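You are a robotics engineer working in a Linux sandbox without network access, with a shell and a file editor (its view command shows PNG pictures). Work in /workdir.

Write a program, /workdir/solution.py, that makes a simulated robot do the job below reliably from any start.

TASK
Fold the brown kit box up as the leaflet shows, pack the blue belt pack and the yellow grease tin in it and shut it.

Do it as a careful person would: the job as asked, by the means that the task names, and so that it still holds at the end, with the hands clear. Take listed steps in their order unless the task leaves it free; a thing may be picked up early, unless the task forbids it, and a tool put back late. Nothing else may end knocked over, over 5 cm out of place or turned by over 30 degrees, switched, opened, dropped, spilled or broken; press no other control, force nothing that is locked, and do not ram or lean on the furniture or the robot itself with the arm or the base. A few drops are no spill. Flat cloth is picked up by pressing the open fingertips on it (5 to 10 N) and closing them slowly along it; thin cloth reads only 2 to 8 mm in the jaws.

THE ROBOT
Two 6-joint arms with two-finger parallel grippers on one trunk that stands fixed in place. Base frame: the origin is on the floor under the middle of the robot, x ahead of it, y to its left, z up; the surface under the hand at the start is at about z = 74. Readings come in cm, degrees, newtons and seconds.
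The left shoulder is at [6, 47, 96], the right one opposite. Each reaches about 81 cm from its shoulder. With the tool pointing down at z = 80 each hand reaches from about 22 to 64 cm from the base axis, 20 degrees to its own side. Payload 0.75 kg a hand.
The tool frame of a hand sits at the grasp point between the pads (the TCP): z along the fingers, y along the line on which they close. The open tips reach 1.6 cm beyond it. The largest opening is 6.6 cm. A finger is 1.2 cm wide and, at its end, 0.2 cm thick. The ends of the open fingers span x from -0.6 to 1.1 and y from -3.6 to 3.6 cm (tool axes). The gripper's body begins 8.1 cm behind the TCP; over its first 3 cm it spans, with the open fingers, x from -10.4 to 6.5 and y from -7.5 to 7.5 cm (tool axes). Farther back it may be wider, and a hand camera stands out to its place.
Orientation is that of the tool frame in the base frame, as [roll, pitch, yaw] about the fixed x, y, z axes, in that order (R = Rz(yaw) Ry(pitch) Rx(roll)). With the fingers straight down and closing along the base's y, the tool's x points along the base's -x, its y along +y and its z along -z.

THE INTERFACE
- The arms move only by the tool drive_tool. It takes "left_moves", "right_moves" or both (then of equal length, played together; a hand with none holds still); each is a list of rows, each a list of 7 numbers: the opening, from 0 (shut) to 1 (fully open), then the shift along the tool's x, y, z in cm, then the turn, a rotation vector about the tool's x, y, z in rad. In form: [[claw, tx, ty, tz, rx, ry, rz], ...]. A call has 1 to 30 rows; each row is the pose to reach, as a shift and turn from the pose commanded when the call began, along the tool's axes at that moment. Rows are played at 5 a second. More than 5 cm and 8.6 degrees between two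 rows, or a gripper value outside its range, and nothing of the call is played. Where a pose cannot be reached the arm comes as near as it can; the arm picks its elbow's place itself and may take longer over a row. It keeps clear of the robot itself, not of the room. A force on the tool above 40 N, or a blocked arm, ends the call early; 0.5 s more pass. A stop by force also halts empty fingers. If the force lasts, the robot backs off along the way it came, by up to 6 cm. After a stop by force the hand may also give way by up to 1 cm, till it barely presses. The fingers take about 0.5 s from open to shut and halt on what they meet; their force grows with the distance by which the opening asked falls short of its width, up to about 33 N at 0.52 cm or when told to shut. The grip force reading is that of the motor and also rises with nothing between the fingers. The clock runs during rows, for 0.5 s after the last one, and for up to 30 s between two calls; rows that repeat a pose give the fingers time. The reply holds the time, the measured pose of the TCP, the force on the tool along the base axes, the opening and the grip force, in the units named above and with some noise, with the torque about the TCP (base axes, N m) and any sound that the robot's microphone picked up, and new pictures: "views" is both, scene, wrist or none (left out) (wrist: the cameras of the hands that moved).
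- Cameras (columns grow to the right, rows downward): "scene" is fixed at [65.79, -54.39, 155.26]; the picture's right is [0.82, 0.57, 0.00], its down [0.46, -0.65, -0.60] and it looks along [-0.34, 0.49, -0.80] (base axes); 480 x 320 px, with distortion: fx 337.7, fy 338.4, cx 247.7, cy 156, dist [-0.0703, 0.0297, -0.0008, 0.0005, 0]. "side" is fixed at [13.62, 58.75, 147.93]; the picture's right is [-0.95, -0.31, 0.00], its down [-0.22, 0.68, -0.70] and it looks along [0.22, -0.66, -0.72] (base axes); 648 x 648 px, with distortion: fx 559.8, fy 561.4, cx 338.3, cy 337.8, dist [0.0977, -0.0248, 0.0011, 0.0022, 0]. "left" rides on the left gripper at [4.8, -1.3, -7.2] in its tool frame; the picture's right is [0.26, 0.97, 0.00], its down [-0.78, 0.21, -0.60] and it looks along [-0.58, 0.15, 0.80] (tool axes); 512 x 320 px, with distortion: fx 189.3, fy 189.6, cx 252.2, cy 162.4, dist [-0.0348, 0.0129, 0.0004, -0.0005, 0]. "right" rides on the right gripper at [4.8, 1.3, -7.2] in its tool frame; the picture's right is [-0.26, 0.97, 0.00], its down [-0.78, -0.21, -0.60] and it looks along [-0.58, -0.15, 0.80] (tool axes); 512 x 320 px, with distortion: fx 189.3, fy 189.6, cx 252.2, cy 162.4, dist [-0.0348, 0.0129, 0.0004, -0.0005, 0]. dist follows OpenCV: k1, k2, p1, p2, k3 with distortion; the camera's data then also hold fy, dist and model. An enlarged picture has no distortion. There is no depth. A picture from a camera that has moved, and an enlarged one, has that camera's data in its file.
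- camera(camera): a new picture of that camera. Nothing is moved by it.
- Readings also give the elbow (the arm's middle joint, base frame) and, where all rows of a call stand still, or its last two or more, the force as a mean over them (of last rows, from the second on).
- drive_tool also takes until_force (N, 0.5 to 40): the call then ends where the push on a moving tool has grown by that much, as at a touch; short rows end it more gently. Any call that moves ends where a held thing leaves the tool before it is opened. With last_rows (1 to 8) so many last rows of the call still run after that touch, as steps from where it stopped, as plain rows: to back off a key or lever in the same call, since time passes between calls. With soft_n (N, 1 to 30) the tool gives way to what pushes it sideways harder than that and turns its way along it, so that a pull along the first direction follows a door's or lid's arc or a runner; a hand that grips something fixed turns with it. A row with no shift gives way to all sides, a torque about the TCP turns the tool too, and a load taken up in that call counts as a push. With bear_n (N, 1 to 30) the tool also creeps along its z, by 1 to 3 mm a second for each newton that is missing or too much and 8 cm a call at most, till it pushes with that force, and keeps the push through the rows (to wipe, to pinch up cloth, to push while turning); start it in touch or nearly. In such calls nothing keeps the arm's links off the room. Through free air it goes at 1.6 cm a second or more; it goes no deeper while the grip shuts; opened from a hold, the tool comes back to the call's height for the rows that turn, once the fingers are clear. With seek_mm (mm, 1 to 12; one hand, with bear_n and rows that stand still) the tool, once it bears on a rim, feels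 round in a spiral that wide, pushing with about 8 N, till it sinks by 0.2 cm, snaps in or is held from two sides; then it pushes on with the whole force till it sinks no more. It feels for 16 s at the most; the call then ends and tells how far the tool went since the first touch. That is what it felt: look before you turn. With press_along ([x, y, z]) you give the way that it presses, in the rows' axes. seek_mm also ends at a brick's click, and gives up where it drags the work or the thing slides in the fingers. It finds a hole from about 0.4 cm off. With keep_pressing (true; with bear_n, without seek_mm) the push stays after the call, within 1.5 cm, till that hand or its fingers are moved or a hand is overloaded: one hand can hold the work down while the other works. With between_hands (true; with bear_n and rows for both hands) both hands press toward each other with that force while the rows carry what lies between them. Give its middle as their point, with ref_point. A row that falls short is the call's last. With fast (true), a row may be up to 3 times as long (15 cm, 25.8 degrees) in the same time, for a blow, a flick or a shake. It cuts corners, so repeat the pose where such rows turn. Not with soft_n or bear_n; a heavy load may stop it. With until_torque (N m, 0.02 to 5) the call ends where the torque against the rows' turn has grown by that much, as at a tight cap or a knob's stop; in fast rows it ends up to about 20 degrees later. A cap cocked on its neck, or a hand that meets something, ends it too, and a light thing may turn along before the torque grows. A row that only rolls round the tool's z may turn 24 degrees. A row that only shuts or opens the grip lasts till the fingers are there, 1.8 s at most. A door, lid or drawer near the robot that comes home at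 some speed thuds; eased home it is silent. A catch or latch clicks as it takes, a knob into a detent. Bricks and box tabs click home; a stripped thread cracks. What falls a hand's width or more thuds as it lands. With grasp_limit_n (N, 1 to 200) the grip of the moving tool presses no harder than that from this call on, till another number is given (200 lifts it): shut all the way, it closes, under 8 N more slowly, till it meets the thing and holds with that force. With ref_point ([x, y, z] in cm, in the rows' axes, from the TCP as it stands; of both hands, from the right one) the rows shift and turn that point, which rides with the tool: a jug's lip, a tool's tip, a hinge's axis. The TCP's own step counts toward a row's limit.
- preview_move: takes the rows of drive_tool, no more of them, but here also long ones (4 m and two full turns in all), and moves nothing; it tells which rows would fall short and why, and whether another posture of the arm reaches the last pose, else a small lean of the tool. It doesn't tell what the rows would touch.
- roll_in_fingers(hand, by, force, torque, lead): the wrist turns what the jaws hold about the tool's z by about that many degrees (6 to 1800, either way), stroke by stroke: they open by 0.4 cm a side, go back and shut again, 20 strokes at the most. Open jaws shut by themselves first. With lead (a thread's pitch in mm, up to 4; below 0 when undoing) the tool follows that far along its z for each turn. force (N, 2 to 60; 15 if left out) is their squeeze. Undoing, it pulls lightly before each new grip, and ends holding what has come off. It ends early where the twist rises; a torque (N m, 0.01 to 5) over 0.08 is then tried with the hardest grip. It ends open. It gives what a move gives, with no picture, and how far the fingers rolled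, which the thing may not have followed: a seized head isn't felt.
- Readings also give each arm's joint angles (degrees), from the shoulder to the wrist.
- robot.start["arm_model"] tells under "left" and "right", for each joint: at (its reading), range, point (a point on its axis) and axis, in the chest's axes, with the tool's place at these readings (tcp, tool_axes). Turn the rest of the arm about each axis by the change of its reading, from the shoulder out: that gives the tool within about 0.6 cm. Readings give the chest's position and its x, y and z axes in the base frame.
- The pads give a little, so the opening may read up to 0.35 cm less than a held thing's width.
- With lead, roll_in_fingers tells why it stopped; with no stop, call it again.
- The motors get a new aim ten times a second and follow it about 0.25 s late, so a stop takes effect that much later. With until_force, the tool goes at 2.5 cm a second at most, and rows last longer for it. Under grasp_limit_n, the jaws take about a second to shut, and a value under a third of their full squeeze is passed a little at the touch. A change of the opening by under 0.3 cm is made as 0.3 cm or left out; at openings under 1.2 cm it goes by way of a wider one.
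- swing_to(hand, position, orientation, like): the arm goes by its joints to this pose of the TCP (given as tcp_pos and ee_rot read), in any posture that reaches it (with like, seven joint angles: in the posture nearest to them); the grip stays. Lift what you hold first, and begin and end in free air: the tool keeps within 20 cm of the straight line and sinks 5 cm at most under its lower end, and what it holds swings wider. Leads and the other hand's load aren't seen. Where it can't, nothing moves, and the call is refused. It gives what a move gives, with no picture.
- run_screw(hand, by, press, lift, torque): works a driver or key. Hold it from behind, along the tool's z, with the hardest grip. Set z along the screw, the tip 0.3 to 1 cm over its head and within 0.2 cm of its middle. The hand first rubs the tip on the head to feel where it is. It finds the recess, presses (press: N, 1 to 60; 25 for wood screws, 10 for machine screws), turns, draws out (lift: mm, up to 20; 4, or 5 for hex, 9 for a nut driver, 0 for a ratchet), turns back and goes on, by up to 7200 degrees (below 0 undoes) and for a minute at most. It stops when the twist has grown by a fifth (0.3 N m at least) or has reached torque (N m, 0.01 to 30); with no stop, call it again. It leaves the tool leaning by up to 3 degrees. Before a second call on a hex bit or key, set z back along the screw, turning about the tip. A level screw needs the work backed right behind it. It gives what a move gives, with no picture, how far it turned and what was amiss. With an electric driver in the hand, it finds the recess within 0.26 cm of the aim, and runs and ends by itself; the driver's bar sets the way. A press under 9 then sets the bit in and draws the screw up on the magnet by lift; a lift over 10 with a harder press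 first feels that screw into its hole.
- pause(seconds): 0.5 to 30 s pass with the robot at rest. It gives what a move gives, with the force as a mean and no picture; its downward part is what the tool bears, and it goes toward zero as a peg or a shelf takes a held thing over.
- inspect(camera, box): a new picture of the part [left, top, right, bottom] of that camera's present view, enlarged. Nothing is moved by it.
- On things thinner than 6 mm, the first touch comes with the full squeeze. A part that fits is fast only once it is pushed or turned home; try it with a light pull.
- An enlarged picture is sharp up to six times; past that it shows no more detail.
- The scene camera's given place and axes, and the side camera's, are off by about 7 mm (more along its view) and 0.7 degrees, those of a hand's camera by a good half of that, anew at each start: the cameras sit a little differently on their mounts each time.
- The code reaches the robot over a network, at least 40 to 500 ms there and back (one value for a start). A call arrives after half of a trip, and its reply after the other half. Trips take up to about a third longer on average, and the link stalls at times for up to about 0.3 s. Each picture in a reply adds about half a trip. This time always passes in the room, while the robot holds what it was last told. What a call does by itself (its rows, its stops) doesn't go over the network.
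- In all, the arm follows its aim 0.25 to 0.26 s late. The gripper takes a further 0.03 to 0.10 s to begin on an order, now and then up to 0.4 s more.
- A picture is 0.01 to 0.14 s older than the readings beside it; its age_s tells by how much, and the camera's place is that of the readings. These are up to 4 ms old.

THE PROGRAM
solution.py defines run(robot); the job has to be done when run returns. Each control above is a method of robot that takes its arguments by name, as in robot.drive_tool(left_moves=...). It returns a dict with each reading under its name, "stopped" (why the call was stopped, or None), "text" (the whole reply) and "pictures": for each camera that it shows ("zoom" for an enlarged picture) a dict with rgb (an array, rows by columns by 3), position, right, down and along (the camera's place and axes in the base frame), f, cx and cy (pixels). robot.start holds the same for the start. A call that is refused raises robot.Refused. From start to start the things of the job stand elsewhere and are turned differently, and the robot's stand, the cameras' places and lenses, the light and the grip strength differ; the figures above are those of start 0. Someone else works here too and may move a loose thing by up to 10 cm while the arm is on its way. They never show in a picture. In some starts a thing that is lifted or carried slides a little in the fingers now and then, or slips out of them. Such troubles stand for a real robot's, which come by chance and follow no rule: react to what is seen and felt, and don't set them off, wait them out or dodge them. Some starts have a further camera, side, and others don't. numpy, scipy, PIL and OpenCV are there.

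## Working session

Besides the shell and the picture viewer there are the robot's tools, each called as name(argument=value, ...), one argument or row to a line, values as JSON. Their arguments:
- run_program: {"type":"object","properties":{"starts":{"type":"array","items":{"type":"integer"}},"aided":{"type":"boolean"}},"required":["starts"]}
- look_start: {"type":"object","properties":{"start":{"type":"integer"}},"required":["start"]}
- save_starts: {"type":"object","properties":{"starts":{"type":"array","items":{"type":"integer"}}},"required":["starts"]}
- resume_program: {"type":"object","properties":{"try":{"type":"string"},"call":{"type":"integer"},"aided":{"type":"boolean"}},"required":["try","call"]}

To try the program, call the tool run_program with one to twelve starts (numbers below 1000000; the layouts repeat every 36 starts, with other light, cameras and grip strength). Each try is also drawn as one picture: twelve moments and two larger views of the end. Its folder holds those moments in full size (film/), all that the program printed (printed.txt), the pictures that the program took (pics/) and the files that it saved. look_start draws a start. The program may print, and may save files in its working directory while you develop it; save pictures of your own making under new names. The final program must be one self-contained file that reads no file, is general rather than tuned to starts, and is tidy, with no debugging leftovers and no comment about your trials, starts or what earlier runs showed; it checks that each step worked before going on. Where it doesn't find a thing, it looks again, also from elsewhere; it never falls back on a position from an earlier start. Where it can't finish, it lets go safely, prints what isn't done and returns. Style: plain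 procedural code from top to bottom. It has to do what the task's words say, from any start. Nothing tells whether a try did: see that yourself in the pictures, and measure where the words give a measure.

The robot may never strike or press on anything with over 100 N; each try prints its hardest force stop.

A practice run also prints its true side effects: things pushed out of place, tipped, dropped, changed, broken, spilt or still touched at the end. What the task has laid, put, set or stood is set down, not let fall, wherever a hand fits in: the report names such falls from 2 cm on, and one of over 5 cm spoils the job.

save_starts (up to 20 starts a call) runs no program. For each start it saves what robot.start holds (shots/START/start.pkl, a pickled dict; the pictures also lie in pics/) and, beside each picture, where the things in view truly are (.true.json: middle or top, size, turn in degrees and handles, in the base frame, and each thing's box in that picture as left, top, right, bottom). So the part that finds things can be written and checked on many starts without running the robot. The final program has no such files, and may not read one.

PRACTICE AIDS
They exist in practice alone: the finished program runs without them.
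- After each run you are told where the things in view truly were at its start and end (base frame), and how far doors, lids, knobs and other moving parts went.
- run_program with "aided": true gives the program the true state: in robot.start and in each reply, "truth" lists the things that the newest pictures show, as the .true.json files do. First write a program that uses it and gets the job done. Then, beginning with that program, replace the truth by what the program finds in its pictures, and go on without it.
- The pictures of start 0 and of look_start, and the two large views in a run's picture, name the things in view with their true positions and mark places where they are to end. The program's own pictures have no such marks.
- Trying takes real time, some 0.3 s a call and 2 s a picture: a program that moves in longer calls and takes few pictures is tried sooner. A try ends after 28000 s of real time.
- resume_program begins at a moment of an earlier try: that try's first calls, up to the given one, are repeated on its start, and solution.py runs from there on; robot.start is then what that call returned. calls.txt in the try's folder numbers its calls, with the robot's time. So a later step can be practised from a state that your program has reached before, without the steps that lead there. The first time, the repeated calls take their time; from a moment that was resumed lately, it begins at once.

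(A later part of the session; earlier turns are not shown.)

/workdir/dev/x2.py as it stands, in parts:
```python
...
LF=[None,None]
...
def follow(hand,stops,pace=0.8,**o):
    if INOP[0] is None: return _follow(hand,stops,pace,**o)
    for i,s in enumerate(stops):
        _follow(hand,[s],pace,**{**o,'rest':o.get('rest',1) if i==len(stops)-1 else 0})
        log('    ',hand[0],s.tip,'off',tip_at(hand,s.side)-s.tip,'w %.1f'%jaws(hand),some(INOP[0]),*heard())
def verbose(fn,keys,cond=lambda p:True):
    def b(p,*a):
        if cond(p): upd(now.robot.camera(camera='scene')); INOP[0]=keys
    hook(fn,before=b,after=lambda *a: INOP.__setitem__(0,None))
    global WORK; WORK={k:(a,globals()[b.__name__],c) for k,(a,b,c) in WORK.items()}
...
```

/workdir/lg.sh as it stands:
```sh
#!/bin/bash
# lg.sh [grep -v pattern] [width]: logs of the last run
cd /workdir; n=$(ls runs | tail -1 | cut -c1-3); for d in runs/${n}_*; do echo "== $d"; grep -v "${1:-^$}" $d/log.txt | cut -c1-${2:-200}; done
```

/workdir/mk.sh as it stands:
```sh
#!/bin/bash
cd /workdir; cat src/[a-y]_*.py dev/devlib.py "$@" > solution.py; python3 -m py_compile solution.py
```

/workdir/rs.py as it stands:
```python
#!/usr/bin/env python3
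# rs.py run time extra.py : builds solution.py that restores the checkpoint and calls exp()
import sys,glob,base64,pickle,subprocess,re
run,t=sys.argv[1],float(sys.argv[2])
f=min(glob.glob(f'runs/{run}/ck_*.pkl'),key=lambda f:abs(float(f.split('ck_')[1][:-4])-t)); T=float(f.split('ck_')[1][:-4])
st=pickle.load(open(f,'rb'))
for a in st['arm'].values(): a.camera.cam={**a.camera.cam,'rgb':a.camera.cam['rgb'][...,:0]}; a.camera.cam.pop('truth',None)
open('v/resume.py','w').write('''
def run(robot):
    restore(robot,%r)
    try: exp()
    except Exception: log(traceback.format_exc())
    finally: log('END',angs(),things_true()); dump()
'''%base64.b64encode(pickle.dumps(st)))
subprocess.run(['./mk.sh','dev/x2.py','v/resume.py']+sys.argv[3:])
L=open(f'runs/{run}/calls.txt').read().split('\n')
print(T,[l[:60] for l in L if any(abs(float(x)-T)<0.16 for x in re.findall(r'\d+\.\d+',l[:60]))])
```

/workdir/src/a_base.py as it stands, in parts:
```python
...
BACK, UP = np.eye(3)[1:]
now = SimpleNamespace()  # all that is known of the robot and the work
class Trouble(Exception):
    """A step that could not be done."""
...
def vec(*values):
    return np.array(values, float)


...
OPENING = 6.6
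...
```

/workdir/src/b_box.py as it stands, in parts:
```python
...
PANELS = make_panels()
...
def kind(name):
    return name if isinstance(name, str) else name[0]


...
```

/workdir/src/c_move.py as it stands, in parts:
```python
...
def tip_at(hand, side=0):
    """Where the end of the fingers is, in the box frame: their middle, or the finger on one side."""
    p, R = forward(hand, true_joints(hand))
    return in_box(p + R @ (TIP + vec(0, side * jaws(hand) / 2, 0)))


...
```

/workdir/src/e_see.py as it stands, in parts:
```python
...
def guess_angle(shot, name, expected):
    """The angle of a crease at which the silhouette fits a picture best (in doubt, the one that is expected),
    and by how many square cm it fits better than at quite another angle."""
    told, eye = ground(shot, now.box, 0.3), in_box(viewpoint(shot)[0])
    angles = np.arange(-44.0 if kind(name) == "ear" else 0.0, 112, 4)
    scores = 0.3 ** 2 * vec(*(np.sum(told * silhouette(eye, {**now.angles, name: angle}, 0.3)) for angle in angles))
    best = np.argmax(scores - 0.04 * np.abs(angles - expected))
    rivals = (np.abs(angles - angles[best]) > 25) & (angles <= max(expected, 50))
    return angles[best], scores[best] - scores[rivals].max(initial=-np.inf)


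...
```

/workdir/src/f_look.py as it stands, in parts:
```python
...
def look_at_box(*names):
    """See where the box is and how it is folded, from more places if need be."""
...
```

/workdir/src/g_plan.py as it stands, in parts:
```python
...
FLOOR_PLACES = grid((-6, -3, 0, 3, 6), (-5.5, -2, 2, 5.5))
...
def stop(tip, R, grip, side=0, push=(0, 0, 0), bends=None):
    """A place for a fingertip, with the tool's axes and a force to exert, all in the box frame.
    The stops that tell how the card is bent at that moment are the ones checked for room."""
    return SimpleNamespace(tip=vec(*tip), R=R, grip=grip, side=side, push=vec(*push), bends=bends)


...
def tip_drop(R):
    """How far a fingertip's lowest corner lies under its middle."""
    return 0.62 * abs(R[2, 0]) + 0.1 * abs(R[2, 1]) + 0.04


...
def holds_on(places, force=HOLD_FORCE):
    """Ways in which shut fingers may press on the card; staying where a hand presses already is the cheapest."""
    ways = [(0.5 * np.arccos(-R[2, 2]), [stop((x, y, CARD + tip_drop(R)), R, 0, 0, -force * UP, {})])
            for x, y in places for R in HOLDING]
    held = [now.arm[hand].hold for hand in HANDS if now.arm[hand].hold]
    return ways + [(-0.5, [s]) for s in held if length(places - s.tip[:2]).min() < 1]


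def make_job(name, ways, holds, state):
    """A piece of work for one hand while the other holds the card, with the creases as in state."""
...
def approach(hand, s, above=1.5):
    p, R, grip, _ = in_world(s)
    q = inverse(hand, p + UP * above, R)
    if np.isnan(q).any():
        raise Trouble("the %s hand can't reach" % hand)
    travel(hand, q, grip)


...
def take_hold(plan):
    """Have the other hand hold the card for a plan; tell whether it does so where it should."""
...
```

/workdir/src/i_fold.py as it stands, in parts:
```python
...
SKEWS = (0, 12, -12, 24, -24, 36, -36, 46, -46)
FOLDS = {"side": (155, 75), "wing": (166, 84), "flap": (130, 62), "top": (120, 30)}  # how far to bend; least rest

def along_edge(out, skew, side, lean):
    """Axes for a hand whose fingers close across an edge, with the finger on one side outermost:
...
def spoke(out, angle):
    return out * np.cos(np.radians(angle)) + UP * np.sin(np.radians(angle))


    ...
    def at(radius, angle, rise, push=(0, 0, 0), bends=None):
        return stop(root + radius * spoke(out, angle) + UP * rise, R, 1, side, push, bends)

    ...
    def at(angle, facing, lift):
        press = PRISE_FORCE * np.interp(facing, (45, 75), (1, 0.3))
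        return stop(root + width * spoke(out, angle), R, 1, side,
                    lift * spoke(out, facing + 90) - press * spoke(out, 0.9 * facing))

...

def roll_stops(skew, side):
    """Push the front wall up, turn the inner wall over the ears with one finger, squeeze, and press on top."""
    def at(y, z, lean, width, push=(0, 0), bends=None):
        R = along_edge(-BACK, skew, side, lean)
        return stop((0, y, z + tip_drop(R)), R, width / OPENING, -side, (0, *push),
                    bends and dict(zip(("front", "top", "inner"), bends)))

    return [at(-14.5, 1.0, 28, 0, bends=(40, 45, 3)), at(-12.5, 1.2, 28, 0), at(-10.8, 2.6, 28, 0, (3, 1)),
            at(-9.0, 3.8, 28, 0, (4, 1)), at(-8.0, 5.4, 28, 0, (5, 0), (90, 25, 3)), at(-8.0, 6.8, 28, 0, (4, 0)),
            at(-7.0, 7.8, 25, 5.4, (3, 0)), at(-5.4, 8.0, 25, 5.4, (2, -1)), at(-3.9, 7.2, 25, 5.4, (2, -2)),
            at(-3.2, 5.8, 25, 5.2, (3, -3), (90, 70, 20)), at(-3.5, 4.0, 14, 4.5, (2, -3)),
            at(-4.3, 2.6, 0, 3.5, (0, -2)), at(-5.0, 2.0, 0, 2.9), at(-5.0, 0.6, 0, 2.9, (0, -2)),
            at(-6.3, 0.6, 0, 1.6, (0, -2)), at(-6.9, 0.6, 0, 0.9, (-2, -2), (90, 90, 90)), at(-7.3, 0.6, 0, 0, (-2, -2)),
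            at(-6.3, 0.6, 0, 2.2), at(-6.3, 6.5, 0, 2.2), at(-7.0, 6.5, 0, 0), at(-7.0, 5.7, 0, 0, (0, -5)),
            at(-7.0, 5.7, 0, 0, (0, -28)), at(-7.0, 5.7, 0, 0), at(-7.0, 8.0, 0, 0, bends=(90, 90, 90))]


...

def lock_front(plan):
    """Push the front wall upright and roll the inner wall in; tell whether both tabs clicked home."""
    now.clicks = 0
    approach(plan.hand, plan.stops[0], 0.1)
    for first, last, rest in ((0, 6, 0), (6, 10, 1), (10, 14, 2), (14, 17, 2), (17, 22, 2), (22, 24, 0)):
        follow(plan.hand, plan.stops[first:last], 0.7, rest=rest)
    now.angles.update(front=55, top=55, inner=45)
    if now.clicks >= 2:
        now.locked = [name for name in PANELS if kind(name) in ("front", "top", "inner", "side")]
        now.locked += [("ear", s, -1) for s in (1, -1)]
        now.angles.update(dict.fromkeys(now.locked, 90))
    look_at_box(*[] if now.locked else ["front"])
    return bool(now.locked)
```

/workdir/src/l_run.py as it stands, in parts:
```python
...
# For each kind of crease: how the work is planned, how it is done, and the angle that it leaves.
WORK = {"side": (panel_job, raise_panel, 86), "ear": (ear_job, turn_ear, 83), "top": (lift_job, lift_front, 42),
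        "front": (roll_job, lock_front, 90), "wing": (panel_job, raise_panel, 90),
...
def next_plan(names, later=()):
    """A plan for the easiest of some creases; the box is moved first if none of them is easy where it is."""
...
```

```bash
cd /workdir; python3 - <<'E'
def sub(f,a,b,n=1):
    s=open(f).read(); assert s.count(a)>=1,(f,a); open(f,'w').write(s.replace(a,b) if n==0 else s.replace(a,b,n))
sub('src/i_fold.py','''            at(-7.0, 7.8, 25, 5.4, (3, 0)), at(-5.4, 8.0, 25, 5.4, (2, -1)), at(-3.9, 7.2, 25, 5.4, (2, -2)),
            at(-3.2, 5.8, 25, 5.2, (3, -3), (90, 70, 20)), at(-3.5, 4.0, 14, 4.5, (2, -3)),
            at(-4.3, 2.6, 0, 3.5, (0, -2)), at(-5.0, 2.0, 0, 2.9), at(-5.0, 0.6, 0, 2.9, (0, -2)),
''','''            at(-7.0, 7.8, 25, 5.4, (3, 0)), at(-5.4, 8.0, 25, 6, (2, -1)), at(-3.9, 7.2, 25, 6.5, (2, -2)),
            at(-3.3, 5.8, 25, 6.5, (1, -3), (90, 70, 20)), at(-3.6, 4.0, 14, 6, (0, -3)),
            at(-4.3, 2.6, 0, 4.6, (0, -2)), at(-5.0, 2.0, 0, 3.4), at(-5.0, 0.6, 0, 3, (0, -2)),
''')
E
cat > dev/y2.py <<'E'
verbose('lock_front','LS RS FW WT IW')
def exp():
    plan=next_plan(['front']); take_hold(plan) and lock_front(plan)
E
./rs.py 052_start3 503 dev/y2.py; grep -A2 " 50[23]\." runs/052_start3/calls.txt
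```

```text
502.8 ['207 502.8 s drive_tool']
207 502.8 s drive_tool
208 503.1 s camera
209 505.3 s drive_tool
210 505.6 s camera
```

resume_program(
  try="052_start3",
  call=208,
  aided=true,
)

```text
start 3: the program ran to its end; ended at 529 s after 18 calls; force stops 1, the hardest at 44 N; side effects: kit box is still touched; kit box inner is still touched; picture: runs/053_start3/film.png
truly, at the start (base frame, cm): brown kit box middle [39.1, 1.7, 74.1], turned 22.0 degrees; blue belt pack middle [39.9, -28.1, 75.0], turned -62.0 degrees; brown kit box inside top [39.0, 1.9, 74.3], turned 22.0 degrees; yellow grease tin middle [59.2, -22.9, 75.0], turned 170.0 degrees; brown kit box left back ear middle [24.3, 6.8, 74.1], turned to 0.0 degrees (shut 90.0, open 0.0); brown kit box back wall middle [35.2, 11.3, 74.1], turned to -0.0 degrees (shut 90.0, open 0.0); brown kit box left side middle [28.1, -2.7, 74.1], turned to 0.0 degrees (shut 90.0, open 0.0); brown kit box inner wall middle [45.2, -13.3, 74.1], turned to -0.0 degrees (shut 90.0, open 0.0); brown kit box left front ear middle [32.0, -12.2, 74.1], turned to -0.0 degrees (shut 90.0, open 0.0); brown kit box left lid wing middle [21.4, 16.6, 74.1], turned to 0.0 degrees (shut 90.0, open 0.0); brown kit box wall top middle [44.1, -10.6, 74.1], turned to -0.0 degrees (shut 90.0, open 0.0); brown kit box lid middle [31.5, 20.4, 74.1], turned to -0.0 degrees (shut 90.0, open 0.0); brown kit box front wall middle [43.0, -7.8, 74.1], turned to -0.0 degrees (shut 90.0, open 0.0); brown kit box right back ear middle [46.1, 15.7, 74.1], turned to 0.0 degrees (shut 90.0, open 0.0); brown kit box right side middle [50.0, 6.2, 74.1], turned to -0.0 degrees (shut 90.0, open 0.0); brown kit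 box right lid wing middle [41.3, 24.7, 74.1], turned to 0.0 degrees (shut 90.0, open 0.0)
truly, at the end (base frame, cm): brown kit box middle [37.1, -0.7, 74.1], turned 4.0 degrees; blue belt pack middle [39.9, -28.1, 75.0], turned -62.0 degrees; brown kit box inside top [37.1, -0.5, 74.3], turned 4.0 degrees; yellow grease tin middle [59.2, -22.9, 75.0], turned 170.0 degrees; brown kit box wall top middle [37.5, -8.0, 79.8], turned to 21.0 degrees (shut 90.0, open 0.0); brown kit box inner wall middle [37.4, -5.3, 79.6], turned to 77.8 degrees (shut 90.0, open 0.0); brown kit box back wall middle [36.4, 9.7, 74.2], turned to 0.1 degrees (shut 90.0, open 0.0); brown kit box front wall middle [37.6, -8.2, 76.8], turned to 91.5 degrees (shut 90.0, open 0.0); brown kit box left back ear middle [29.9, 6.6, 77.2], turned to 82.5 degrees (shut 90.0, open 0.0); brown kit box right back ear middle [43.3, 7.6, 77.2], turned to 80.4 degrees (shut 90.0, open 0.0); brown kit box right front ear middle [44.2, -7.1, 77.2], turned to 98.3 degrees (shut 90.0, open 0.0); brown kit box left front ear middle [30.9, -7.9, 77.2], turned to 98.7 degrees (shut 90.0, open 0.0); brown kit box left side middle [27.6, -1.3, 76.8], turned to 81.6 degrees (shut 90.0, open 0.0); brown kit box right side middle [46.6, 0.0, 76.8], turned to 81.3 degrees (shut 90.0, open 0.0); brown kit box lid middle [35.8, 19.4, 74.2], turned to -0.1 degrees (shut 90.0, open 0.0); brown kit box left lid wing middle [25.1, 19.1, 74.2], turned to 0.4 degrees (shut 90.0, open 0.0)
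truly, parts that move: brown kit box left back ear turns from 90 (shut) to 0 (open) degrees: 0 at the start, 0 to 82.6 on the way, 82.5 at the end; brown kit box back wall turns from 90 (shut) to 0 (open) degrees: -0 at the start, -0 to 2.3 on the way, 0.1 at the end; brown kit box left side turns from 90 (shut) to 0 (open) degrees: 0 at the start, 0 to 81.6 on the way, 81.6 at the end; brown kit box inner wall turns from 90 (shut) to 0 (open) degrees: -0 at the start, -4.2 to 86 on the way, 77.8 at the end; brown kit box left front ear turns from 90 (shut) to 0 (open) degrees: -0 at the start, -0 to 104.9 on the way, 98.7 at the end; brown kit box left lid wing turns from 90 (shut) to 0 (open) degrees: 0 at the start, 0 to 0.5 on the way, 0.4 at the end; brown kit box wall top turns from 90 (shut) to 0 (open) degrees: -0 at the start, -0 to 27.1 on the way, 21 at the end; brown kit box lid turns from 90 (shut) to 0 (open) degrees: -0 at the start, -0.2 to -0 on the way, -0.1 at the end
```

```bash
cd /workdir; ./lg.sh '^   *[a-zA-Z~^]'
```

```text
== runs/053_start3
  503 PLAN front right -0.1 [  0.   -14.5    1.09] [ 0.    0.47 -0.88] 1 hold [0.   5.5  0.63] [-0.14 -0.67 -0.73] cpu 1
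  509      r [  0.   -14.5    1.09] off [-0.05  0.01 -0.04] w 0.0 LS=80 RS=74 FW=42 WT=12 IW=24
  510      r [  0.   -12.5    1.29] off [-0.07 -0.06 -0.07] w 0.0 LS=80 RS=74 FW=42 WT=12 IW=24
  512      r [  0.   -10.8    2.69] off [0.01 0.27 0.2 ] w 0.0 LS=80 RS=74 FW=59 WT=12 IW=24
  514      r [ 0.   -9.    3.89] off [-0.01  0.14  0.08] w 0.0 LS=80 RS=74 FW=76 WT=12 IW=24
  515      r [ 0.   -8.    5.49] off [-0.08  0.12 -0.08] w 0.0 LS=80 RS=74 FW=86 WT=12 IW=24
  516      r [ 0.   -8.    6.89] off [-0.1   0.34  0.01] w 0.0 LS=80 RS=74 FW=84 WT=12 IW=24
  518      r [ 0.   -7.    7.88] off [-0.12  0.4   0.21] w 5.3 LS=80 RS=74 FW=82 WT=15 IW=34
  519      r [ 0.   -5.4   8.08] off [-0.05  0.01 -0.13] w 6.0 LS=80 RS=74 FW=88 WT=16 IW=37
  520      r [ 0.   -3.9   7.28] off [ 0.03 -0.05 -0.19] w 6.5 LS=80 RS=76 FW=92 WT=19 IW=49
  522      r [ 0.   -3.3   5.88] off [ 0.11 -0.3   0.54] w 6.5 LS=80 RS=77 FW=93 WT=17 IW=63
  524      r [ 0.   -3.6   4.06] off [0.33 0.27 1.83] w 5.9 LS=80 RS=78 FW=93 WT=18 IW=71
  525      r [ 0.   -4.3   2.64] off [0.36 1.   2.99] w 4.5 LS=80 RS=80 FW=92 WT=20 IW=73
  527      r [ 0.   -5.    2.04] off [0.34 1.62 3.39] w 3.8 LS=81 RS=80 FW=92 WT=17 IW=80
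  529 Traceback (most recent call last):
    _follow(hand,[s],pace,**{**o,'rest':o.get('rest',1) if i==len(stops)-1 else 0})
<run_path>.Trouble: a hand was stopped in row 2 (right hand): the force on the tool passed its limit at 44 N (the readings are from after the stop); the commanded pose is now the measured one

  529 END LS=82 RS=81 LF=100 RF=100 LB=82 RB=80 FW=92 WT=21 IW=78 [([39.9, -28.1, 75.0], -62.0, 0), ([59.2, -22.9, 75.0], 170.0, 0)]
```

```bash
cd /workdir; python3 - <<'E'
s=open('src/i_fold.py').read()
i=s.index('def roll_stops'); j=s.index('def lock_front')
s=s[:i]+'''def roll_stops(state, skew, side):
    """Roll the inner wall over the ears with one fingertip, squeeze the double wall, and press on its top.
    The front wall is kept short of upright till the ears have been pressed down, or it would wedge between the sides."""
    def at(y, z, width, lean=0, push=(0, 0), bends=None):
        R = along_edge(-BACK, skew, side, lean)
        return stop((0, y, z + tip_drop(R)), R, width / OPENING, -side, (0, *push), bends)

    def on_wall(front, bend, width=6, lean=20, off=0, checked=False):
        normal = spoke(-BACK, front + bend + 90)
        tip = vec(0, -7.66, 0) + 5.9 * spoke(-BACK, front) + 4.1 * spoke(-BACK, front + bend) - (0.35 + off) * normal
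        return at(*tip[1:], width, lean, np.clip(bend / 30, 0, 3) * normal[1:] * (off == 0),
                  {"front": front, "top": bend, "inner": 0} if checked else None)

    front, bend = max(state["front"], 40), state["top"] + state["inner"]
    rolled = {"front": 90, "top": 90, "inner": 90}
    stops = [on_wall(front, bend, off=1.8, checked=True)]
    stops += [on_wall(*angles) for angles in np.linspace((front, bend), (82, max(bend, 60)), 4)]
    stops += [on_wall(82, max(bend, 80)), on_wall(82, 100, checked=True), on_wall(85, 120, 5.8, 12),
              on_wall(88, 138, 4.4, 4), on_wall(90, 152, 3.2, 0), at(-5.2, 0.6, 3, push=(0, -2))]
    return stops + [at(-6.3, 0.6, 1.6, push=(0, -2)), at(-6.9, 0.6, 0.9, push=(-2, -2), bends=rolled),
                    at(-7.3, 0.6, 0, push=(-2, -2)), at(-6.3, 0.6, 2.2), at(-6.3, 6.5, 2.2), at(-7, 6.5, 0),
                    at(-7, 5.7, 0, push=(0, -5)), at(-7, 5.7, 0, push=(0, -28)), at(-7, 5.7, 0), at(-7, 8, 0, bends=rolled)]


def roll_job(name, state):
    ways = [(abs(skew) / 60, roll_stops(state, skew, side)) for skew, side in product(SKEWS[:5], (1, -1))]
    return make_job(name, ways, holds_on(FLOOR_PLACES), state)


'''+s[j:]
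s=s.replace('((0, 6, 0), (6, 10, 1), (10, 14, 2), (14, 17, 2), (17, 22, 2), (22, 24, 0))','((0, 7, 1), (7, 11, 2), (11, 14, 2), (14, 19, 2), (19, 21, 0))')
open('src/i_fold.py','w').write(s)
E
sed -i "s/'LS RS FW WT IW'/'LS RS LF RF FW WT IW'/" dev/y2.py; ./rs.py 052_start3 503 dev/y2.py
```

```text
502.8 ['207 502.8 s drive_tool']
```

resume_program(
  try="052_start3",
  call=208,
  aided=true,
)

```text
start 3: the program ran to its end; ended at 525 s after 15 calls; force stops 1, the hardest at 42 N; side effects: kit box is still touched; kit box roll is still touched; kit box inner is still touched; picture: runs/054_start3/film.png
truly, at the start (base frame, cm): brown kit box middle [39.1, 1.7, 74.1], turned 22.0 degrees; blue belt pack middle [39.9, -28.1, 75.0], turned -62.0 degrees; brown kit box inside top [39.0, 1.9, 74.3], turned 22.0 degrees; yellow grease tin middle [59.2, -22.9, 75.0], turned 170.0 degrees; brown kit box left back ear middle [24.3, 6.8, 74.1], turned to 0.0 degrees (shut 90.0, open 0.0); brown kit box back wall middle [35.2, 11.3, 74.1], turned to -0.0 degrees (shut 90.0, open 0.0); brown kit box left side middle [28.1, -2.7, 74.1], turned to 0.0 degrees (shut 90.0, open 0.0); brown kit box inner wall middle [45.2, -13.3, 74.1], turned to -0.0 degrees (shut 90.0, open 0.0); brown kit box left front ear middle [32.0, -12.2, 74.1], turned to -0.0 degrees (shut 90.0, open 0.0); brown kit box left lid wing middle [21.4, 16.6, 74.1], turned to 0.0 degrees (shut 90.0, open 0.0); brown kit box wall top middle [44.1, -10.6, 74.1], turned to -0.0 degrees (shut 90.0, open 0.0); brown kit box lid middle [31.5, 20.4, 74.1], turned to -0.0 degrees (shut 90.0, open 0.0); brown kit box front wall middle [43.0, -7.8, 74.1], turned to -0.0 degrees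 (shut 90.0, open 0.0); brown kit box right back ear middle [46.1, 15.7, 74.1], turned to 0.0 degrees (shut 90.0, open 0.0); brown kit box right side middle [50.0, 6.2, 74.1], turned to -0.0 degrees (shut 90.0, open 0.0); brown kit box right lid wing middle [41.3, 24.7, 74.1], turned to 0.0 degrees (shut 90.0, open 0.0)
truly, at the end (base frame, cm): brown kit box middle [37.0, -0.8, 74.1], turned 3.0 degrees; blue belt pack middle [39.9, -28.1, 75.0], turned -62.0 degrees; brown kit box inside top [37.0, -0.7, 74.3], turned 3.0 degrees; yellow grease tin middle [59.2, -22.9, 75.0], turned 170.0 degrees; brown kit box inner wall middle [37.3, -5.5, 79.9], turned to 71.1 degrees (shut 90.0, open 0.0); brown kit box wall top middle [37.5, -8.2, 79.8], turned to 22.0 degrees (shut 90.0, open 0.0); brown kit box back wall middle [36.4, 9.5, 74.2], turned to 0.2 degrees (shut 90.0, open 0.0); brown kit box front wall middle [37.5, -8.4, 76.8], turned to 91.4 degrees (shut 90.0, open 0.0); brown kit box left back ear middle [29.9, 6.5, 77.2], turned to 82.5 degrees (shut 90.0, open 0.0); brown kit box right back ear middle [43.3, 7.3, 77.3], turned to 80.4 degrees (shut 90.0, open 0.0); brown kit box right front ear middle [44.2, -7.4, 77.3], turned to 96.6 degrees (shut 90.0, open 0.0); brown kit box left front ear middle [30.8, -8.2, 77.2], turned to 97.0 degrees (shut 90.0, open 0.0); brown kit box left side middle [27.5, -1.4, 76.8], turned to 80.6 degrees (shut 90.0, open 0.0); brown kit box right side middle [46.6, -0.3, 76.8], turned to 80.2 degrees (shut 90.0, open 0.0); brown kit box lid middle [35.9, 19.2, 74.2], turned to -0.2 degrees (shut 90.0, open 0.0); brown kit box left lid wing middle [25.1, 18.9, 74.2], turned to 0.4 degrees (shut 90.0, open 0.0)
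truly, parts that move: brown kit box left back ear turns from 90 (shut) to 0 (open) degrees: 0 at the start, 0 to 82.5 on the way, 82.5 at the end; brown kit box back wall turns from 90 (shut) to 0 (open) degrees: -0 at the start, -0 to 0.2 on the way, 0.2 at the end; brown kit box left side turns from 90 (shut) to 0 (open) degrees: 0 at the start, 0 to 80.6 on the way, 80.6 at the end; brown kit box inner wall turns from 90 (shut) to 0 (open) degrees: -0 at the start, -0 to 77.5 on the way, 71.1 at the end; brown kit box left front ear turns from 90 (shut) to 0 (open) degrees: -0 at the start, -0 to 113.6 on the way, 97 at the end; brown kit box left lid wing turns from 90 (shut) to 0 (open) degrees: 0 at the start, 0 to 0.4 on the way, 0.4 at the end; brown kit box wall top turns from 90 (shut) to 0 (open) degrees: -0 at the start, -0 to 22 on the way, 22 at the end; brown kit box lid turns from 90 (shut) to 0 (open) degrees: -0 at the start, -0.2 to -0 on the way, -0.2 at the end
```

```bash
cd /workdir; ./lg.sh '^   *[a-zA-Z~^]'
```

```text
== runs/054_start3
  503 PLAN front right -0.3 [  0.   -14.97   7.56] [ 0.    0.34 -0.94] 1 hold [0.   5.5  0.63] [-0.14 -0.67 -0.73] cpu 1
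  508      r [  0.   -14.97   7.56] off [-0.06  0.08 -0.12] w 6.0 LS=80 RS=74 LF=84 RF=83 FW=42 WT=12 IW=24
  510      r [  0.   -13.2    7.85] off [-0.14  0.06 -0.05] w 6.0 LS=80 RS=74 LF=84 RF=83 FW=42 WT=12 IW=26
  511      r [  0.   -10.69   8.94] off [-0.06  0.07 -0.11] w 6.0 LS=80 RS=74 LF=84 RF=83 FW=56 WT=13 IW=28
  513      r [ 0.   -8.03  9.22] off [-0.02 -0.03 -0.2 ] w 6.0 LS=80 RS=74 LF=85 RF=83 FW=69 WT=15 IW=34
  515      r [ 0.   -5.47  8.72] off [-0.03 -0.17 -0.19] w 6.0 LS=80 RS=74 LF=88 RF=87 FW=82 WT=17 IW=40
  516      r [ 0.   -4.69  7.52] off [-0.06  0.1  -0.08] w 6.0 LS=80 RS=74 LF=88 RF=89 FW=84 WT=21 IW=53
  518      r [ 0.   -4.37  6.12] off [-0.08  0.67  0.66] w 6.0 LS=80 RS=75 LF=92 RF=100 FW=90 WT=18 IW=59
  520      r [ 0.   -4.31  4.52] off [-0.05  1.07  1.62] w 5.8 LS=80 RS=77 LF=114 RF=106 FW=94 WT=17 IW=67
  521      r [ 0.   -4.77  3.24] off [-0.03  1.53  2.55] w 4.4 LS=80 RS=79 LF=110 RF=107 FW=94 WT=18 IW=71
  522      r [ 0.   -5.43  2.48] off [-0.01  2.1   3.13] w 3.9 LS=80 RS=79 LF=109 RF=106 FW=93 WT=15 IW=78
  525 Traceback (most recent call last):
    _follow(hand,[s],pace,**{**o,'rest':o.get('rest',1) if i==len(stops)-1 else 0})
<run_path>.Trouble: a hand was stopped in row 3 (right hand): the force on the tool passed its limit at 42 N (the readings are from after the stop); the commanded pose is now the measured one

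  525 END LS=81 RS=80 LF=97 RF=97 LB=82 RB=80 FW=91 WT=22 IW=71 [([39.9, -28.1, 75.0], -62.0, 0), ([59.2, -22.9, 75.0], 170.0, 0)]
```

```bash
cd /workdir; for r in 048_start3 048_start25 047_start3; do echo $r; grep "DONE\|FAILED" runs/$r/log.txt | cut -d'|' -f1,2 | cut -c1-120; done
```

```text
048_start3
  176 DONE s- | true LS=85 LF=-12 LB=-12 
  237 DONE s+ | true LS=85 RS=83 LF=-12 RF=-7 LB=-12 RB=-7 
  272 DONE e++ | true LS=85 RS=77 LF=-12 RF=-7 LB=-12 RB=81 
  321 DONE e-+ | true LS=80 RS=77 LF=-12 RF=-7 LB=83 RB=81 
  414 DONE e-- | true LS=80 RS=77 LF=84 RF=-7 LB=83 RB=80 
  447 DONE e+- | true LS=80 RS=74 LF=84 RF=83 LB=83 RB=80 
  515 DONE top | true LS=80 RS=74 LF=83 RF=83 LB=82 RB=80 WT=50 IW=4 
048_start25
  164 DONE s- | true LS=83 LF=-11 LB=-11 
  213 DONE s+ | true LS=83 RS=81 LF=-11 RF=-5 LB=-11 RB=-5 
  258 DONE e-+ | true LS=79 RS=81 LF=-11 RF=-5 LB=82 RB=-5 
  287 DONE e++ | true LS=79 RS=77 LF=-11 RF=-5 LB=82 RB=82 
  337 DONE e-- | true LS=77 RS=77 LF=82 RF=-5 LB=82 RB=82 
  368 DONE e+- | true LS=77 RS=76 LF=82 RF=74 LB=82 RB=81 
  396 FAILED top | true LS=77 RS=76 LF=81 RF=74 LB=82 RB=82 
  427 FAILED top | true LS=77 RS=75 LF=81 RF=74 LB=82 RB=98 
  458 FAILED top | true LS=77 RS=75 LF=81 RF=74 LB=82 RB=107 
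  485 FAILED top | true LS=76 RS=74 LF=81 RF=74 LB=82 RB=82 
  519 FAILED top | true LS=90 RS=74 LF=81 RF=74 LB=119 RB=81 
  542 FAILED top | true LS=89 RS=74 LF=81 RF=74 LB=116 RB=81 
  571 FAILED top | true LS=88 RS=74 LF=82 RF=74 LB=136 RB=81 
047_start3
  186 DONE s- | true LS=85 LF=-13 LB=-13 
  246 DONE s+ | true LS=85 RS=82 LF=-13 RF=-6 LB=-13 RB=-6 
  282 DONE e++ | true LS=85 RS=76 LF=-13 RF=-6 LB=-13 RB=80 
  331 DONE e-+ | true LS=79 RS=76 LF=-13 RF=-6 LB=84 RB=80 
  425 DONE e-- | true LS=80 RS=76 LF=84 RF=-6 LB=83 RB=79 
  458 DONE e+- | true LS=80 RS=75 LF=84 RF=83 LB=83 RB=79 
  494 DONE top | true LS=80 RS=75 LF=84 RF=83 LB=83 RB=79 WT=41 IW=16 
```

```bash
cd /workdir; python3 - <<'E'
def sub(f,a,b,n=1):
    s=open(f).read(); assert s.count(a)>=1,(f,a); open(f,'w').write(s.replace(a,b) if n==0 else s.replace(a,b,n))
sub('src/i_fold.py','"side": (155, 75)','"side": (170, 82)')
sub('src/e_see.py','np.arange(-44.0 if','np.arange(-64.0 if')
s=open('src/i_fold.py').read()
i=s.index('def lock_front')
s=s[:i]+'''def lock_front(plan):
    """Push the front wall upright and roll the inner wall in; tell whether both tabs clicked home."""
    hand, stops = plan.hand, plan.stops
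    now.clicks = 0
    approach(hand, stops[0], 0.1)
    follow(hand, stops[:8], 0.7)
    for k in (8, 9, 10):
        if tip_at(hand, stops[0].side)[2] > stops[k - 1].tip[2] + 1.8:
            follow(hand, stops[k - 2::-1], rest=0)
            break
        follow(hand, stops[k:k + 1], 0.7)
    else:
        for first, last, rest in ((11, 14, 2), (14, 19, 2), (19, 21, 0)):
            follow(hand, stops[first:last], 0.7, rest=rest)
    now.angles.update(front=50, top=60)
    if now.clicks >= 2:
        now.locked = [name for name in PANELS if kind(name) in ("front", "top", "inner", "side")]
        now.locked += [("ear", s, -1) for s in (1, -1)]
        now.angles.update(dict.fromkeys(now.locked, 90))
    look_at_box(*[] if now.locked else ["front", "top"])
    return bool(now.locked)
'''
open('src/i_fold.py','w').write(s)
sub('src/l_run.py','raise_panel, 86)','raise_panel, 88)')
E
cat > dev/y1.py <<'E'
verbose('lock_front','LS RS LF RF FW WT IW')
_fold=fold
def fold(names,later=()):
    if names==['front']:
        plan=next_plan(names)
        if not(take_hold(plan) and lock_front(plan)): raise Trouble('end')
    else: _fold(names,later)
E
./mk.sh dev/x2.py dev/y1.py
```

```text
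(no output)
```

run_program(
  starts=[3,25,32],
  aided=true,
)

```text
start 3: the program ran to its end; ended at 580 s after 235 calls; force stops 0; side effects: none; picture: runs/055_start3/film.png
truly, at the start (base frame, cm): brown kit box middle [39.1, 1.7, 74.1], turned 22.0 degrees; blue belt pack middle [39.9, -28.1, 75.0], turned -62.0 degrees; brown kit box inside top [39.0, 1.9, 74.3], turned 22.0 degrees; yellow grease tin middle [59.2, -22.9, 75.0], turned 170.0 degrees; brown kit box left back ear middle [24.3, 6.8, 74.1], turned to 0.0 degrees (shut 90.0, open 0.0); brown kit box back wall middle [35.2, 11.3, 74.1], turned to -0.0 degrees (shut 90.0, open 0.0); brown kit box left side middle [28.1, -2.7, 74.1], turned to 0.0 degrees (shut 90.0, open 0.0); brown kit box inner wall middle [45.2, -13.3, 74.1], turned to -0.0 degrees (shut 90.0, open 0.0); brown kit box left front ear middle [32.0, -12.2, 74.1], turned to -0.0 degrees (shut 90.0, open 0.0); brown kit box left lid wing middle [21.4, 16.6, 74.1], turned to 0.0 degrees (shut 90.0, open 0.0); brown kit box wall top middle [44.1, -10.6, 74.1], turned to -0.0 degrees (shut 90.0, open 0.0); brown kit box lid middle [31.5, 20.4, 74.1], turned to -0.0 degrees (shut 90.0, open 0.0); brown kit box front wall middle [43.0, -7.8, 74.1], turned to -0.0 degrees (shut 90.0, open 0.0); brown kit box right back ear middle [46.1, 15.7, 74.1], turned to 0.0 degrees (shut 90.0, open 0.0); brown kit box right side middle [50.0, 6.2, 74.1], turned to -0.0 degrees (shut 90.0, open 0.0); brown kit box right lid wing middle [41.3, 24.7, 74.1], turned to 0.0 degrees (shut 90.0, open 0.0)
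truly, at the end (base frame, cm): brown kit box middle [34.2, -1.2, 74.1], turned -22.0 degrees; blue belt pack middle [39.9, -28.1, 75.0], turned -62.0 degrees; brown kit box inside top [34.3, -1.0, 74.3], turned -22.0 degrees; yellow grease tin middle [59.2, -22.9, 75.0], turned 170.0 degrees; brown kit box left lid wing middle [31.8, 21.8, 74.2], turned to 0.5 degrees (shut 90.0, open 0.0); brown kit box lid flap middle [45.1, 26.2, 74.2], turned to 0.2 degrees (shut 90.0, open 0.0); brown kit box wall top middle [30.1, -11.4, 78.6], turned to 28.0 degrees (shut 90.0, open 0.0); brown kit box inner wall middle [31.0, -9.3, 80.2], turned to 73.5 degrees (shut 90.0, open 0.0); brown kit box lid middle [41.7, 17.5, 74.2], turned to -0.5 degrees (shut 90.0, open 0.0); brown kit box right front ear middle [37.4, -10.6, 77.0], turned to 84.2 degrees (shut 90.0, open 0.0); brown kit box front wall middle [30.8, -9.8, 76.2], turned to 51.4 degrees (shut 90.0, open 0.0); brown kit box left back ear middle [31.3, 8.1, 76.8], turned to 85.2 degrees (shut 90.0, open 0.0); brown kit box back wall middle [38.0, 8.4, 74.2], turned to 0.4 degrees (shut 90.0, open 0.0); brown kit box left front ear middle [25.7, -5.8, 76.8], turned to 87.6 degrees (shut 90.0, open 0.0); brown kit box right lid wing middle [51.8, 13.8, 74.2], turned to 0.2 degrees (shut 90.0, open 0.0); brown kit box left side middle [25.7, 2.2, 76.8], turned to 90.4 degrees (shut 90.0, open 0.0)
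truly, parts that move: brown kit box left back ear turns from 90 (shut) to 0 (open) degrees: 0 at the start, -76.5 to 151 on the way, 85.2 at the end; brown kit box back wall turns from 90 (shut) to 0 (open) degrees: -0 at the start, -0.1 to 0.5 on the way, 0.4 at the end; brown kit box left side turns from 90 (shut) to 0 (open) degrees: 0 at the start, 0 to 160.5 on the way, 90.4 at the end; brown kit box inner wall turns from 90 (shut) to 0 (open) degrees: -0 at the start, -0 to 129.8 on the way, 73.5 at the end; brown kit box left front ear turns from 90 (shut) to 0 (open) degrees: -0 at the start, -76.6 to 150.3 on the way, 87.6 at the end; brown kit box left lid wing turns from 90 (shut) to 0 (open) degrees: 0 at the start, 0 to 0.5 on the way, 0.5 at the end; brown kit box wall top turns from 90 (shut) to 0 (open) degrees: -0 at the start, -0 to 58.2 on the way, 28 at the end; brown kit box lid turns from 90 (shut) to 0 (open) degrees: -0 at the start, -0.6 to 0.1 on the way, -0.5 at the end
Stopped, since end. Not done: locking the front wall, raising the lid's wings and flap, packing, shutting the lid.

start 25: the program ran to its end; ended at 620 s after 267 calls; force stops 0; side effects: none; picture: runs/055_start25/film.png
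truly, at the start (base frame, cm): brown kit box middle [39.1, 0.1, 74.1], turned 5.0 degrees; blue belt pack middle [40.2, -23.3, 75.0], turned -13.0 degrees; brown kit box inside top [39.1, 0.2, 74.3], turned 5.0 degrees; yellow grease tin middle [42.7, -32.7, 75.0], turned 32.0 degrees; brown kit box back wall middle [38.2, 10.3, 74.1], turned to -0.0 degrees (shut 90.0, open 0.0); brown kit box left side middle [27.4, -1.0, 74.1], turned to 0.0 degrees (shut 90.0, open 0.0); brown kit box left back ear middle [26.4, 9.2, 74.1], turned to 0.0 degrees (shut 90.0, open 0.0); brown kit box front wall middle [40.1, -10.2, 74.1], turned to -0.0 degrees (shut 90.0, open 0.0); brown kit box lid middle [37.3, 20.1, 74.1], turned to 0.0 degrees (shut 90.0, open 0.0); brown kit box right side middle [50.9, 1.2, 74.1], turned to 0.0 degrees (shut 90.0, open 0.0); brown kit box right back ear middle [49.9, 11.4, 74.1], turned to 0.0 degrees (shut 90.0, open 0.0); brown kit box left front ear middle [28.3, -11.2, 74.1], turned to -0.0 degrees (shut 90.0, open 0.0); brown kit box left lid wing middle [26.5, 19.4, 74.1], turned to 0.0 degrees (shut 90.0, open 0.0); brown kit box wall top middle [40.4, -13.2, 74.1], turned to -0.0 degrees (shut 90.0, open 0.0); brown kit box inner wall middle [40.6, -16.1, 74.1], turned to -0.0 degrees (shut 90.0, open 0.0); brown kit box right lid wing middle [47.9, 21.4, 74.1], turned to 0.0 degrees (shut 90.0, open 0.0)
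truly, at the end (base frame, cm): brown kit box middle [32.1, 4.3, 74.1], turned -23.0 degrees; blue belt pack middle [40.2, -23.3, 75.0], turned -13.0 degrees; brown kit box inside top [32.2, 4.5, 74.3], turned -23.0 degrees; yellow grease tin middle [42.7, -32.7, 75.0], turned 32.0 degrees; brown kit box left lid wing middle [30.4, 27.3, 74.2], turned to 0.1 degrees (shut 90.0, open 0.0); brown kit box lid flap middle [43.8, 31.4, 74.2], turned to 0.1 degrees (shut 90.0, open 0.0); brown kit box lid middle [40.1, 22.8, 74.2], turned to -0.1 degrees (shut 90.0, open 0.0); brown kit box left back ear middle [29.1, 14.0, 77.2], turned to 83.3 degrees (shut 90.0, open 0.0); brown kit box back wall middle [36.2, 13.8, 74.2], turned to 0.1 degrees (shut 90.0, open 0.0); brown kit box inner wall middle [27.2, -7.0, 78.6], turned to 85.2 degrees (shut 90.0, open 0.0); brown kit box left side middle [23.4, 8.1, 76.8], turned to 82.6 degrees (shut 90.0, open 0.0); brown kit box right lid wing middle [50.1, 18.8, 74.2], turned to 0.1 degrees (shut 90.0, open 0.0); brown kit box right back ear middle [41.1, 8.8, 77.1], turned to 81.9 degrees (shut 90.0, open 0.0); brown kit box wall top middle [26.9, -7.6, 76.0], turned to 7.8 degrees (shut 90.0, open 0.0); brown kit box right front ear middle [35.0, -5.2, 77.1], turned to 85.7 degrees (shut 90.0, open 0.0); brown kit box front wall middle [28.1, -5.0, 75.0], turned to 18.3 degrees (shut 90.0, open 0.0)
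truly, parts that move: brown kit box back wall turns from 90 (shut) to 0 (open) degrees: -0 at the start, -0.4 to 0.3 on the way, 0.1 at the end; brown kit box left side turns from 90 (shut) to 0 (open) degrees: 0 at the start, 0 to 160.1 on the way, 82.6 at the end; brown kit box left back ear turns from 90 (shut) to 0 (open) degrees: 0 at the start, -75.2 to 150.9 on the way, 83.3 at the end; brown kit box front wall turns from 90 (shut) to 0 (open) degrees: -0 at the start, -0.2 to 40.3 on the way, 18.3 at the end; brown kit box lid turns from 90 (shut) to 0 (open) degrees: 0 at the start, -0.2 to 0.2 on the way, -0.1 at the end; brown kit box right side turns from 90 (shut) to 0 (open) degrees: 0 at the start, 0 to 157.4 on the way, 84.8 at the end; brown kit box right back ear turns from 90 (shut) to 0 (open) degrees: 0 at the start, -63.6 to 148.1 on the way, 81.9 at the end; brown kit box left front ear turns from 90 (shut) to 0 (open) degrees: -0 at the start, -75.3 to 151.9 on the way, 84.2 at the end
Trying again, since the right arm was held up on its way
Stopped, since end. Not done: locking the front wall, raising the lid's wings and flap, packing, shutting the lid.

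start 32: the program ran to its end; ended at 639 s after 271 calls; force stops 0; side effects: none; picture: runs/055_start32/film.png
truly, at the start (base frame, cm): brown kit box middle [34.8, 1.3, 74.1], turned 15.0 degrees; blue belt pack middle [35.4, -36.8, 75.0], turned 112.0 degrees; brown kit box inside top [34.8, 1.4, 74.3], turned 15.0 degrees; yellow grease tin middle [40.2, -22.2, 75.0], turned 121.0 degrees; brown kit box left side middle [23.4, -1.7, 74.1], turned to 0.0 degrees (shut 90.0, open 0.0); brown kit box left back ear middle [20.8, 8.2, 74.1], turned to 0.0 degrees (shut 90.0, open 0.0); brown kit box back wall middle [32.2, 11.3, 74.1], turned to -0.0 degrees (shut 90.0, open 0.0); brown kit box inner wall middle [39.0, -14.4, 74.1], turned to -0.0 degrees (shut 90.0, open 0.0); brown kit box left front ear middle [26.1, -11.7, 74.1], turned to -0.0 degrees (shut 90.0, open 0.0); brown kit box front wall middle [37.5, -8.7, 74.1], turned to -0.0 degrees (shut 90.0, open 0.0); brown kit box wall top middle [38.3, -11.6, 74.1], turned to -0.0 degrees (shut 90.0, open 0.0); brown kit box right side middle [46.3, 4.3, 74.1], turned to 0.0 degrees (shut 90.0, open 0.0); brown kit box left lid wing middle [19.3, 18.3, 74.1], turned to 0.0 degrees (shut 90.0, open 0.0); brown kit box lid middle [29.7, 20.7, 74.1], turned to 0.0 degrees (shut 90.0, open 0.0); brown kit box right back ear middle [43.6, 14.2, 74.1], turned to 0.0 degrees (shut 90.0, open 0.0); brown kit box right front ear middle [48.9, -5.6, 74.1], turned to -0.0 degrees (shut 90.0, open 0.0)
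truly, at the end (base frame, cm): brown kit box middle [36.7, 0.2, 74.1], turned 2.0 degrees; blue belt pack middle [35.4, -36.8, 75.0], turned 112.0 degrees; brown kit box inside top [36.6, 0.4, 74.3], turned 2.0 degrees; yellow grease tin middle [40.2, -22.2, 75.0], turned 121.0 degrees; brown kit box lid flap middle [35.5, 29.7, 74.2], turned to 0.1 degrees (shut 90.0, open 0.0); brown kit box left lid wing middle [25.1, 20.3, 74.2], turned to 0.3 degrees (shut 90.0, open 0.0); brown kit box lid middle [35.9, 20.4, 74.1], turned to -0.0 degrees (shut 90.0, open 0.0); brown kit box wall top middle [37.1, -10.8, 78.5], turned to 45.2 degrees (shut 90.0, open 0.0); brown kit box inner wall middle [37.0, -8.4, 79.8], turned to 63.3 degrees (shut 90.0, open 0.0); brown kit box right lid wing middle [46.6, 21.1, 74.2], turned to 0.2 degrees (shut 90.0, open 0.0); brown kit box front wall middle [37.0, -9.1, 76.2], turned to 49.5 degrees (shut 90.0, open 0.0); brown kit box left front ear middle [30.8, -7.4, 76.7], turned to 88.2 degrees (shut 90.0, open 0.0); brown kit box left back ear middle [30.2, 7.8, 76.7], turned to 81.0 degrees (shut 90.0, open 0.0); brown kit box back wall middle [36.3, 10.6, 74.1], turned to 0.0 degrees (shut 90.0, open 0.0); brown kit box right front ear middle [43.1, -6.9, 76.7], turned to 88.1 degrees (shut 90.0, open 0.0); brown kit box right back ear middle [42.5, 8.2, 76.7], turned to 83.1 degrees (shut 90.0, open 0.0)
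truly, parts that move: brown kit box left side turns from 90 (shut) to 0 (open) degrees: 0 at the start, 0 to 160.6 on the way, 91.2 at the end; brown kit box left back ear turns from 90 (shut) to 0 (open) degrees: 0 at the start, -76.8 to 146.9 on the way, 81 at the end; brown kit box back wall turns from 90 (shut) to 0 (open) degrees: -0 at the start, -0.1 to 0.2 on the way, 0 at the end; brown kit box inner wall turns from 90 (shut) to 0 (open) degrees: -0 at the start, -0 to 110 on the way, 63.3 at the end; brown kit box left front ear turns from 90 (shut) to 0 (open) degrees: -0 at the start, -76.9 to 152 on the way, 88.2 at the end; brown kit box front wall turns from 90 (shut) to 0 (open) degrees: -0 at the start, -0 to 90 on the way, 49.5 at the end; brown kit box wall top turns from 90 (shut) to 0 (open) degrees: -0 at the start, -0 to 84.8 on the way, 45.2 at the end; brown kit box right side turns from 90 (shut) to 0 (open) degrees: 0 at the start, 0 to 158.9 on the way, 91.1 at the end
Stopped, since end. Not done: locking the front wall, raising the lid's wings and flap, packing, shutting the lid.
```

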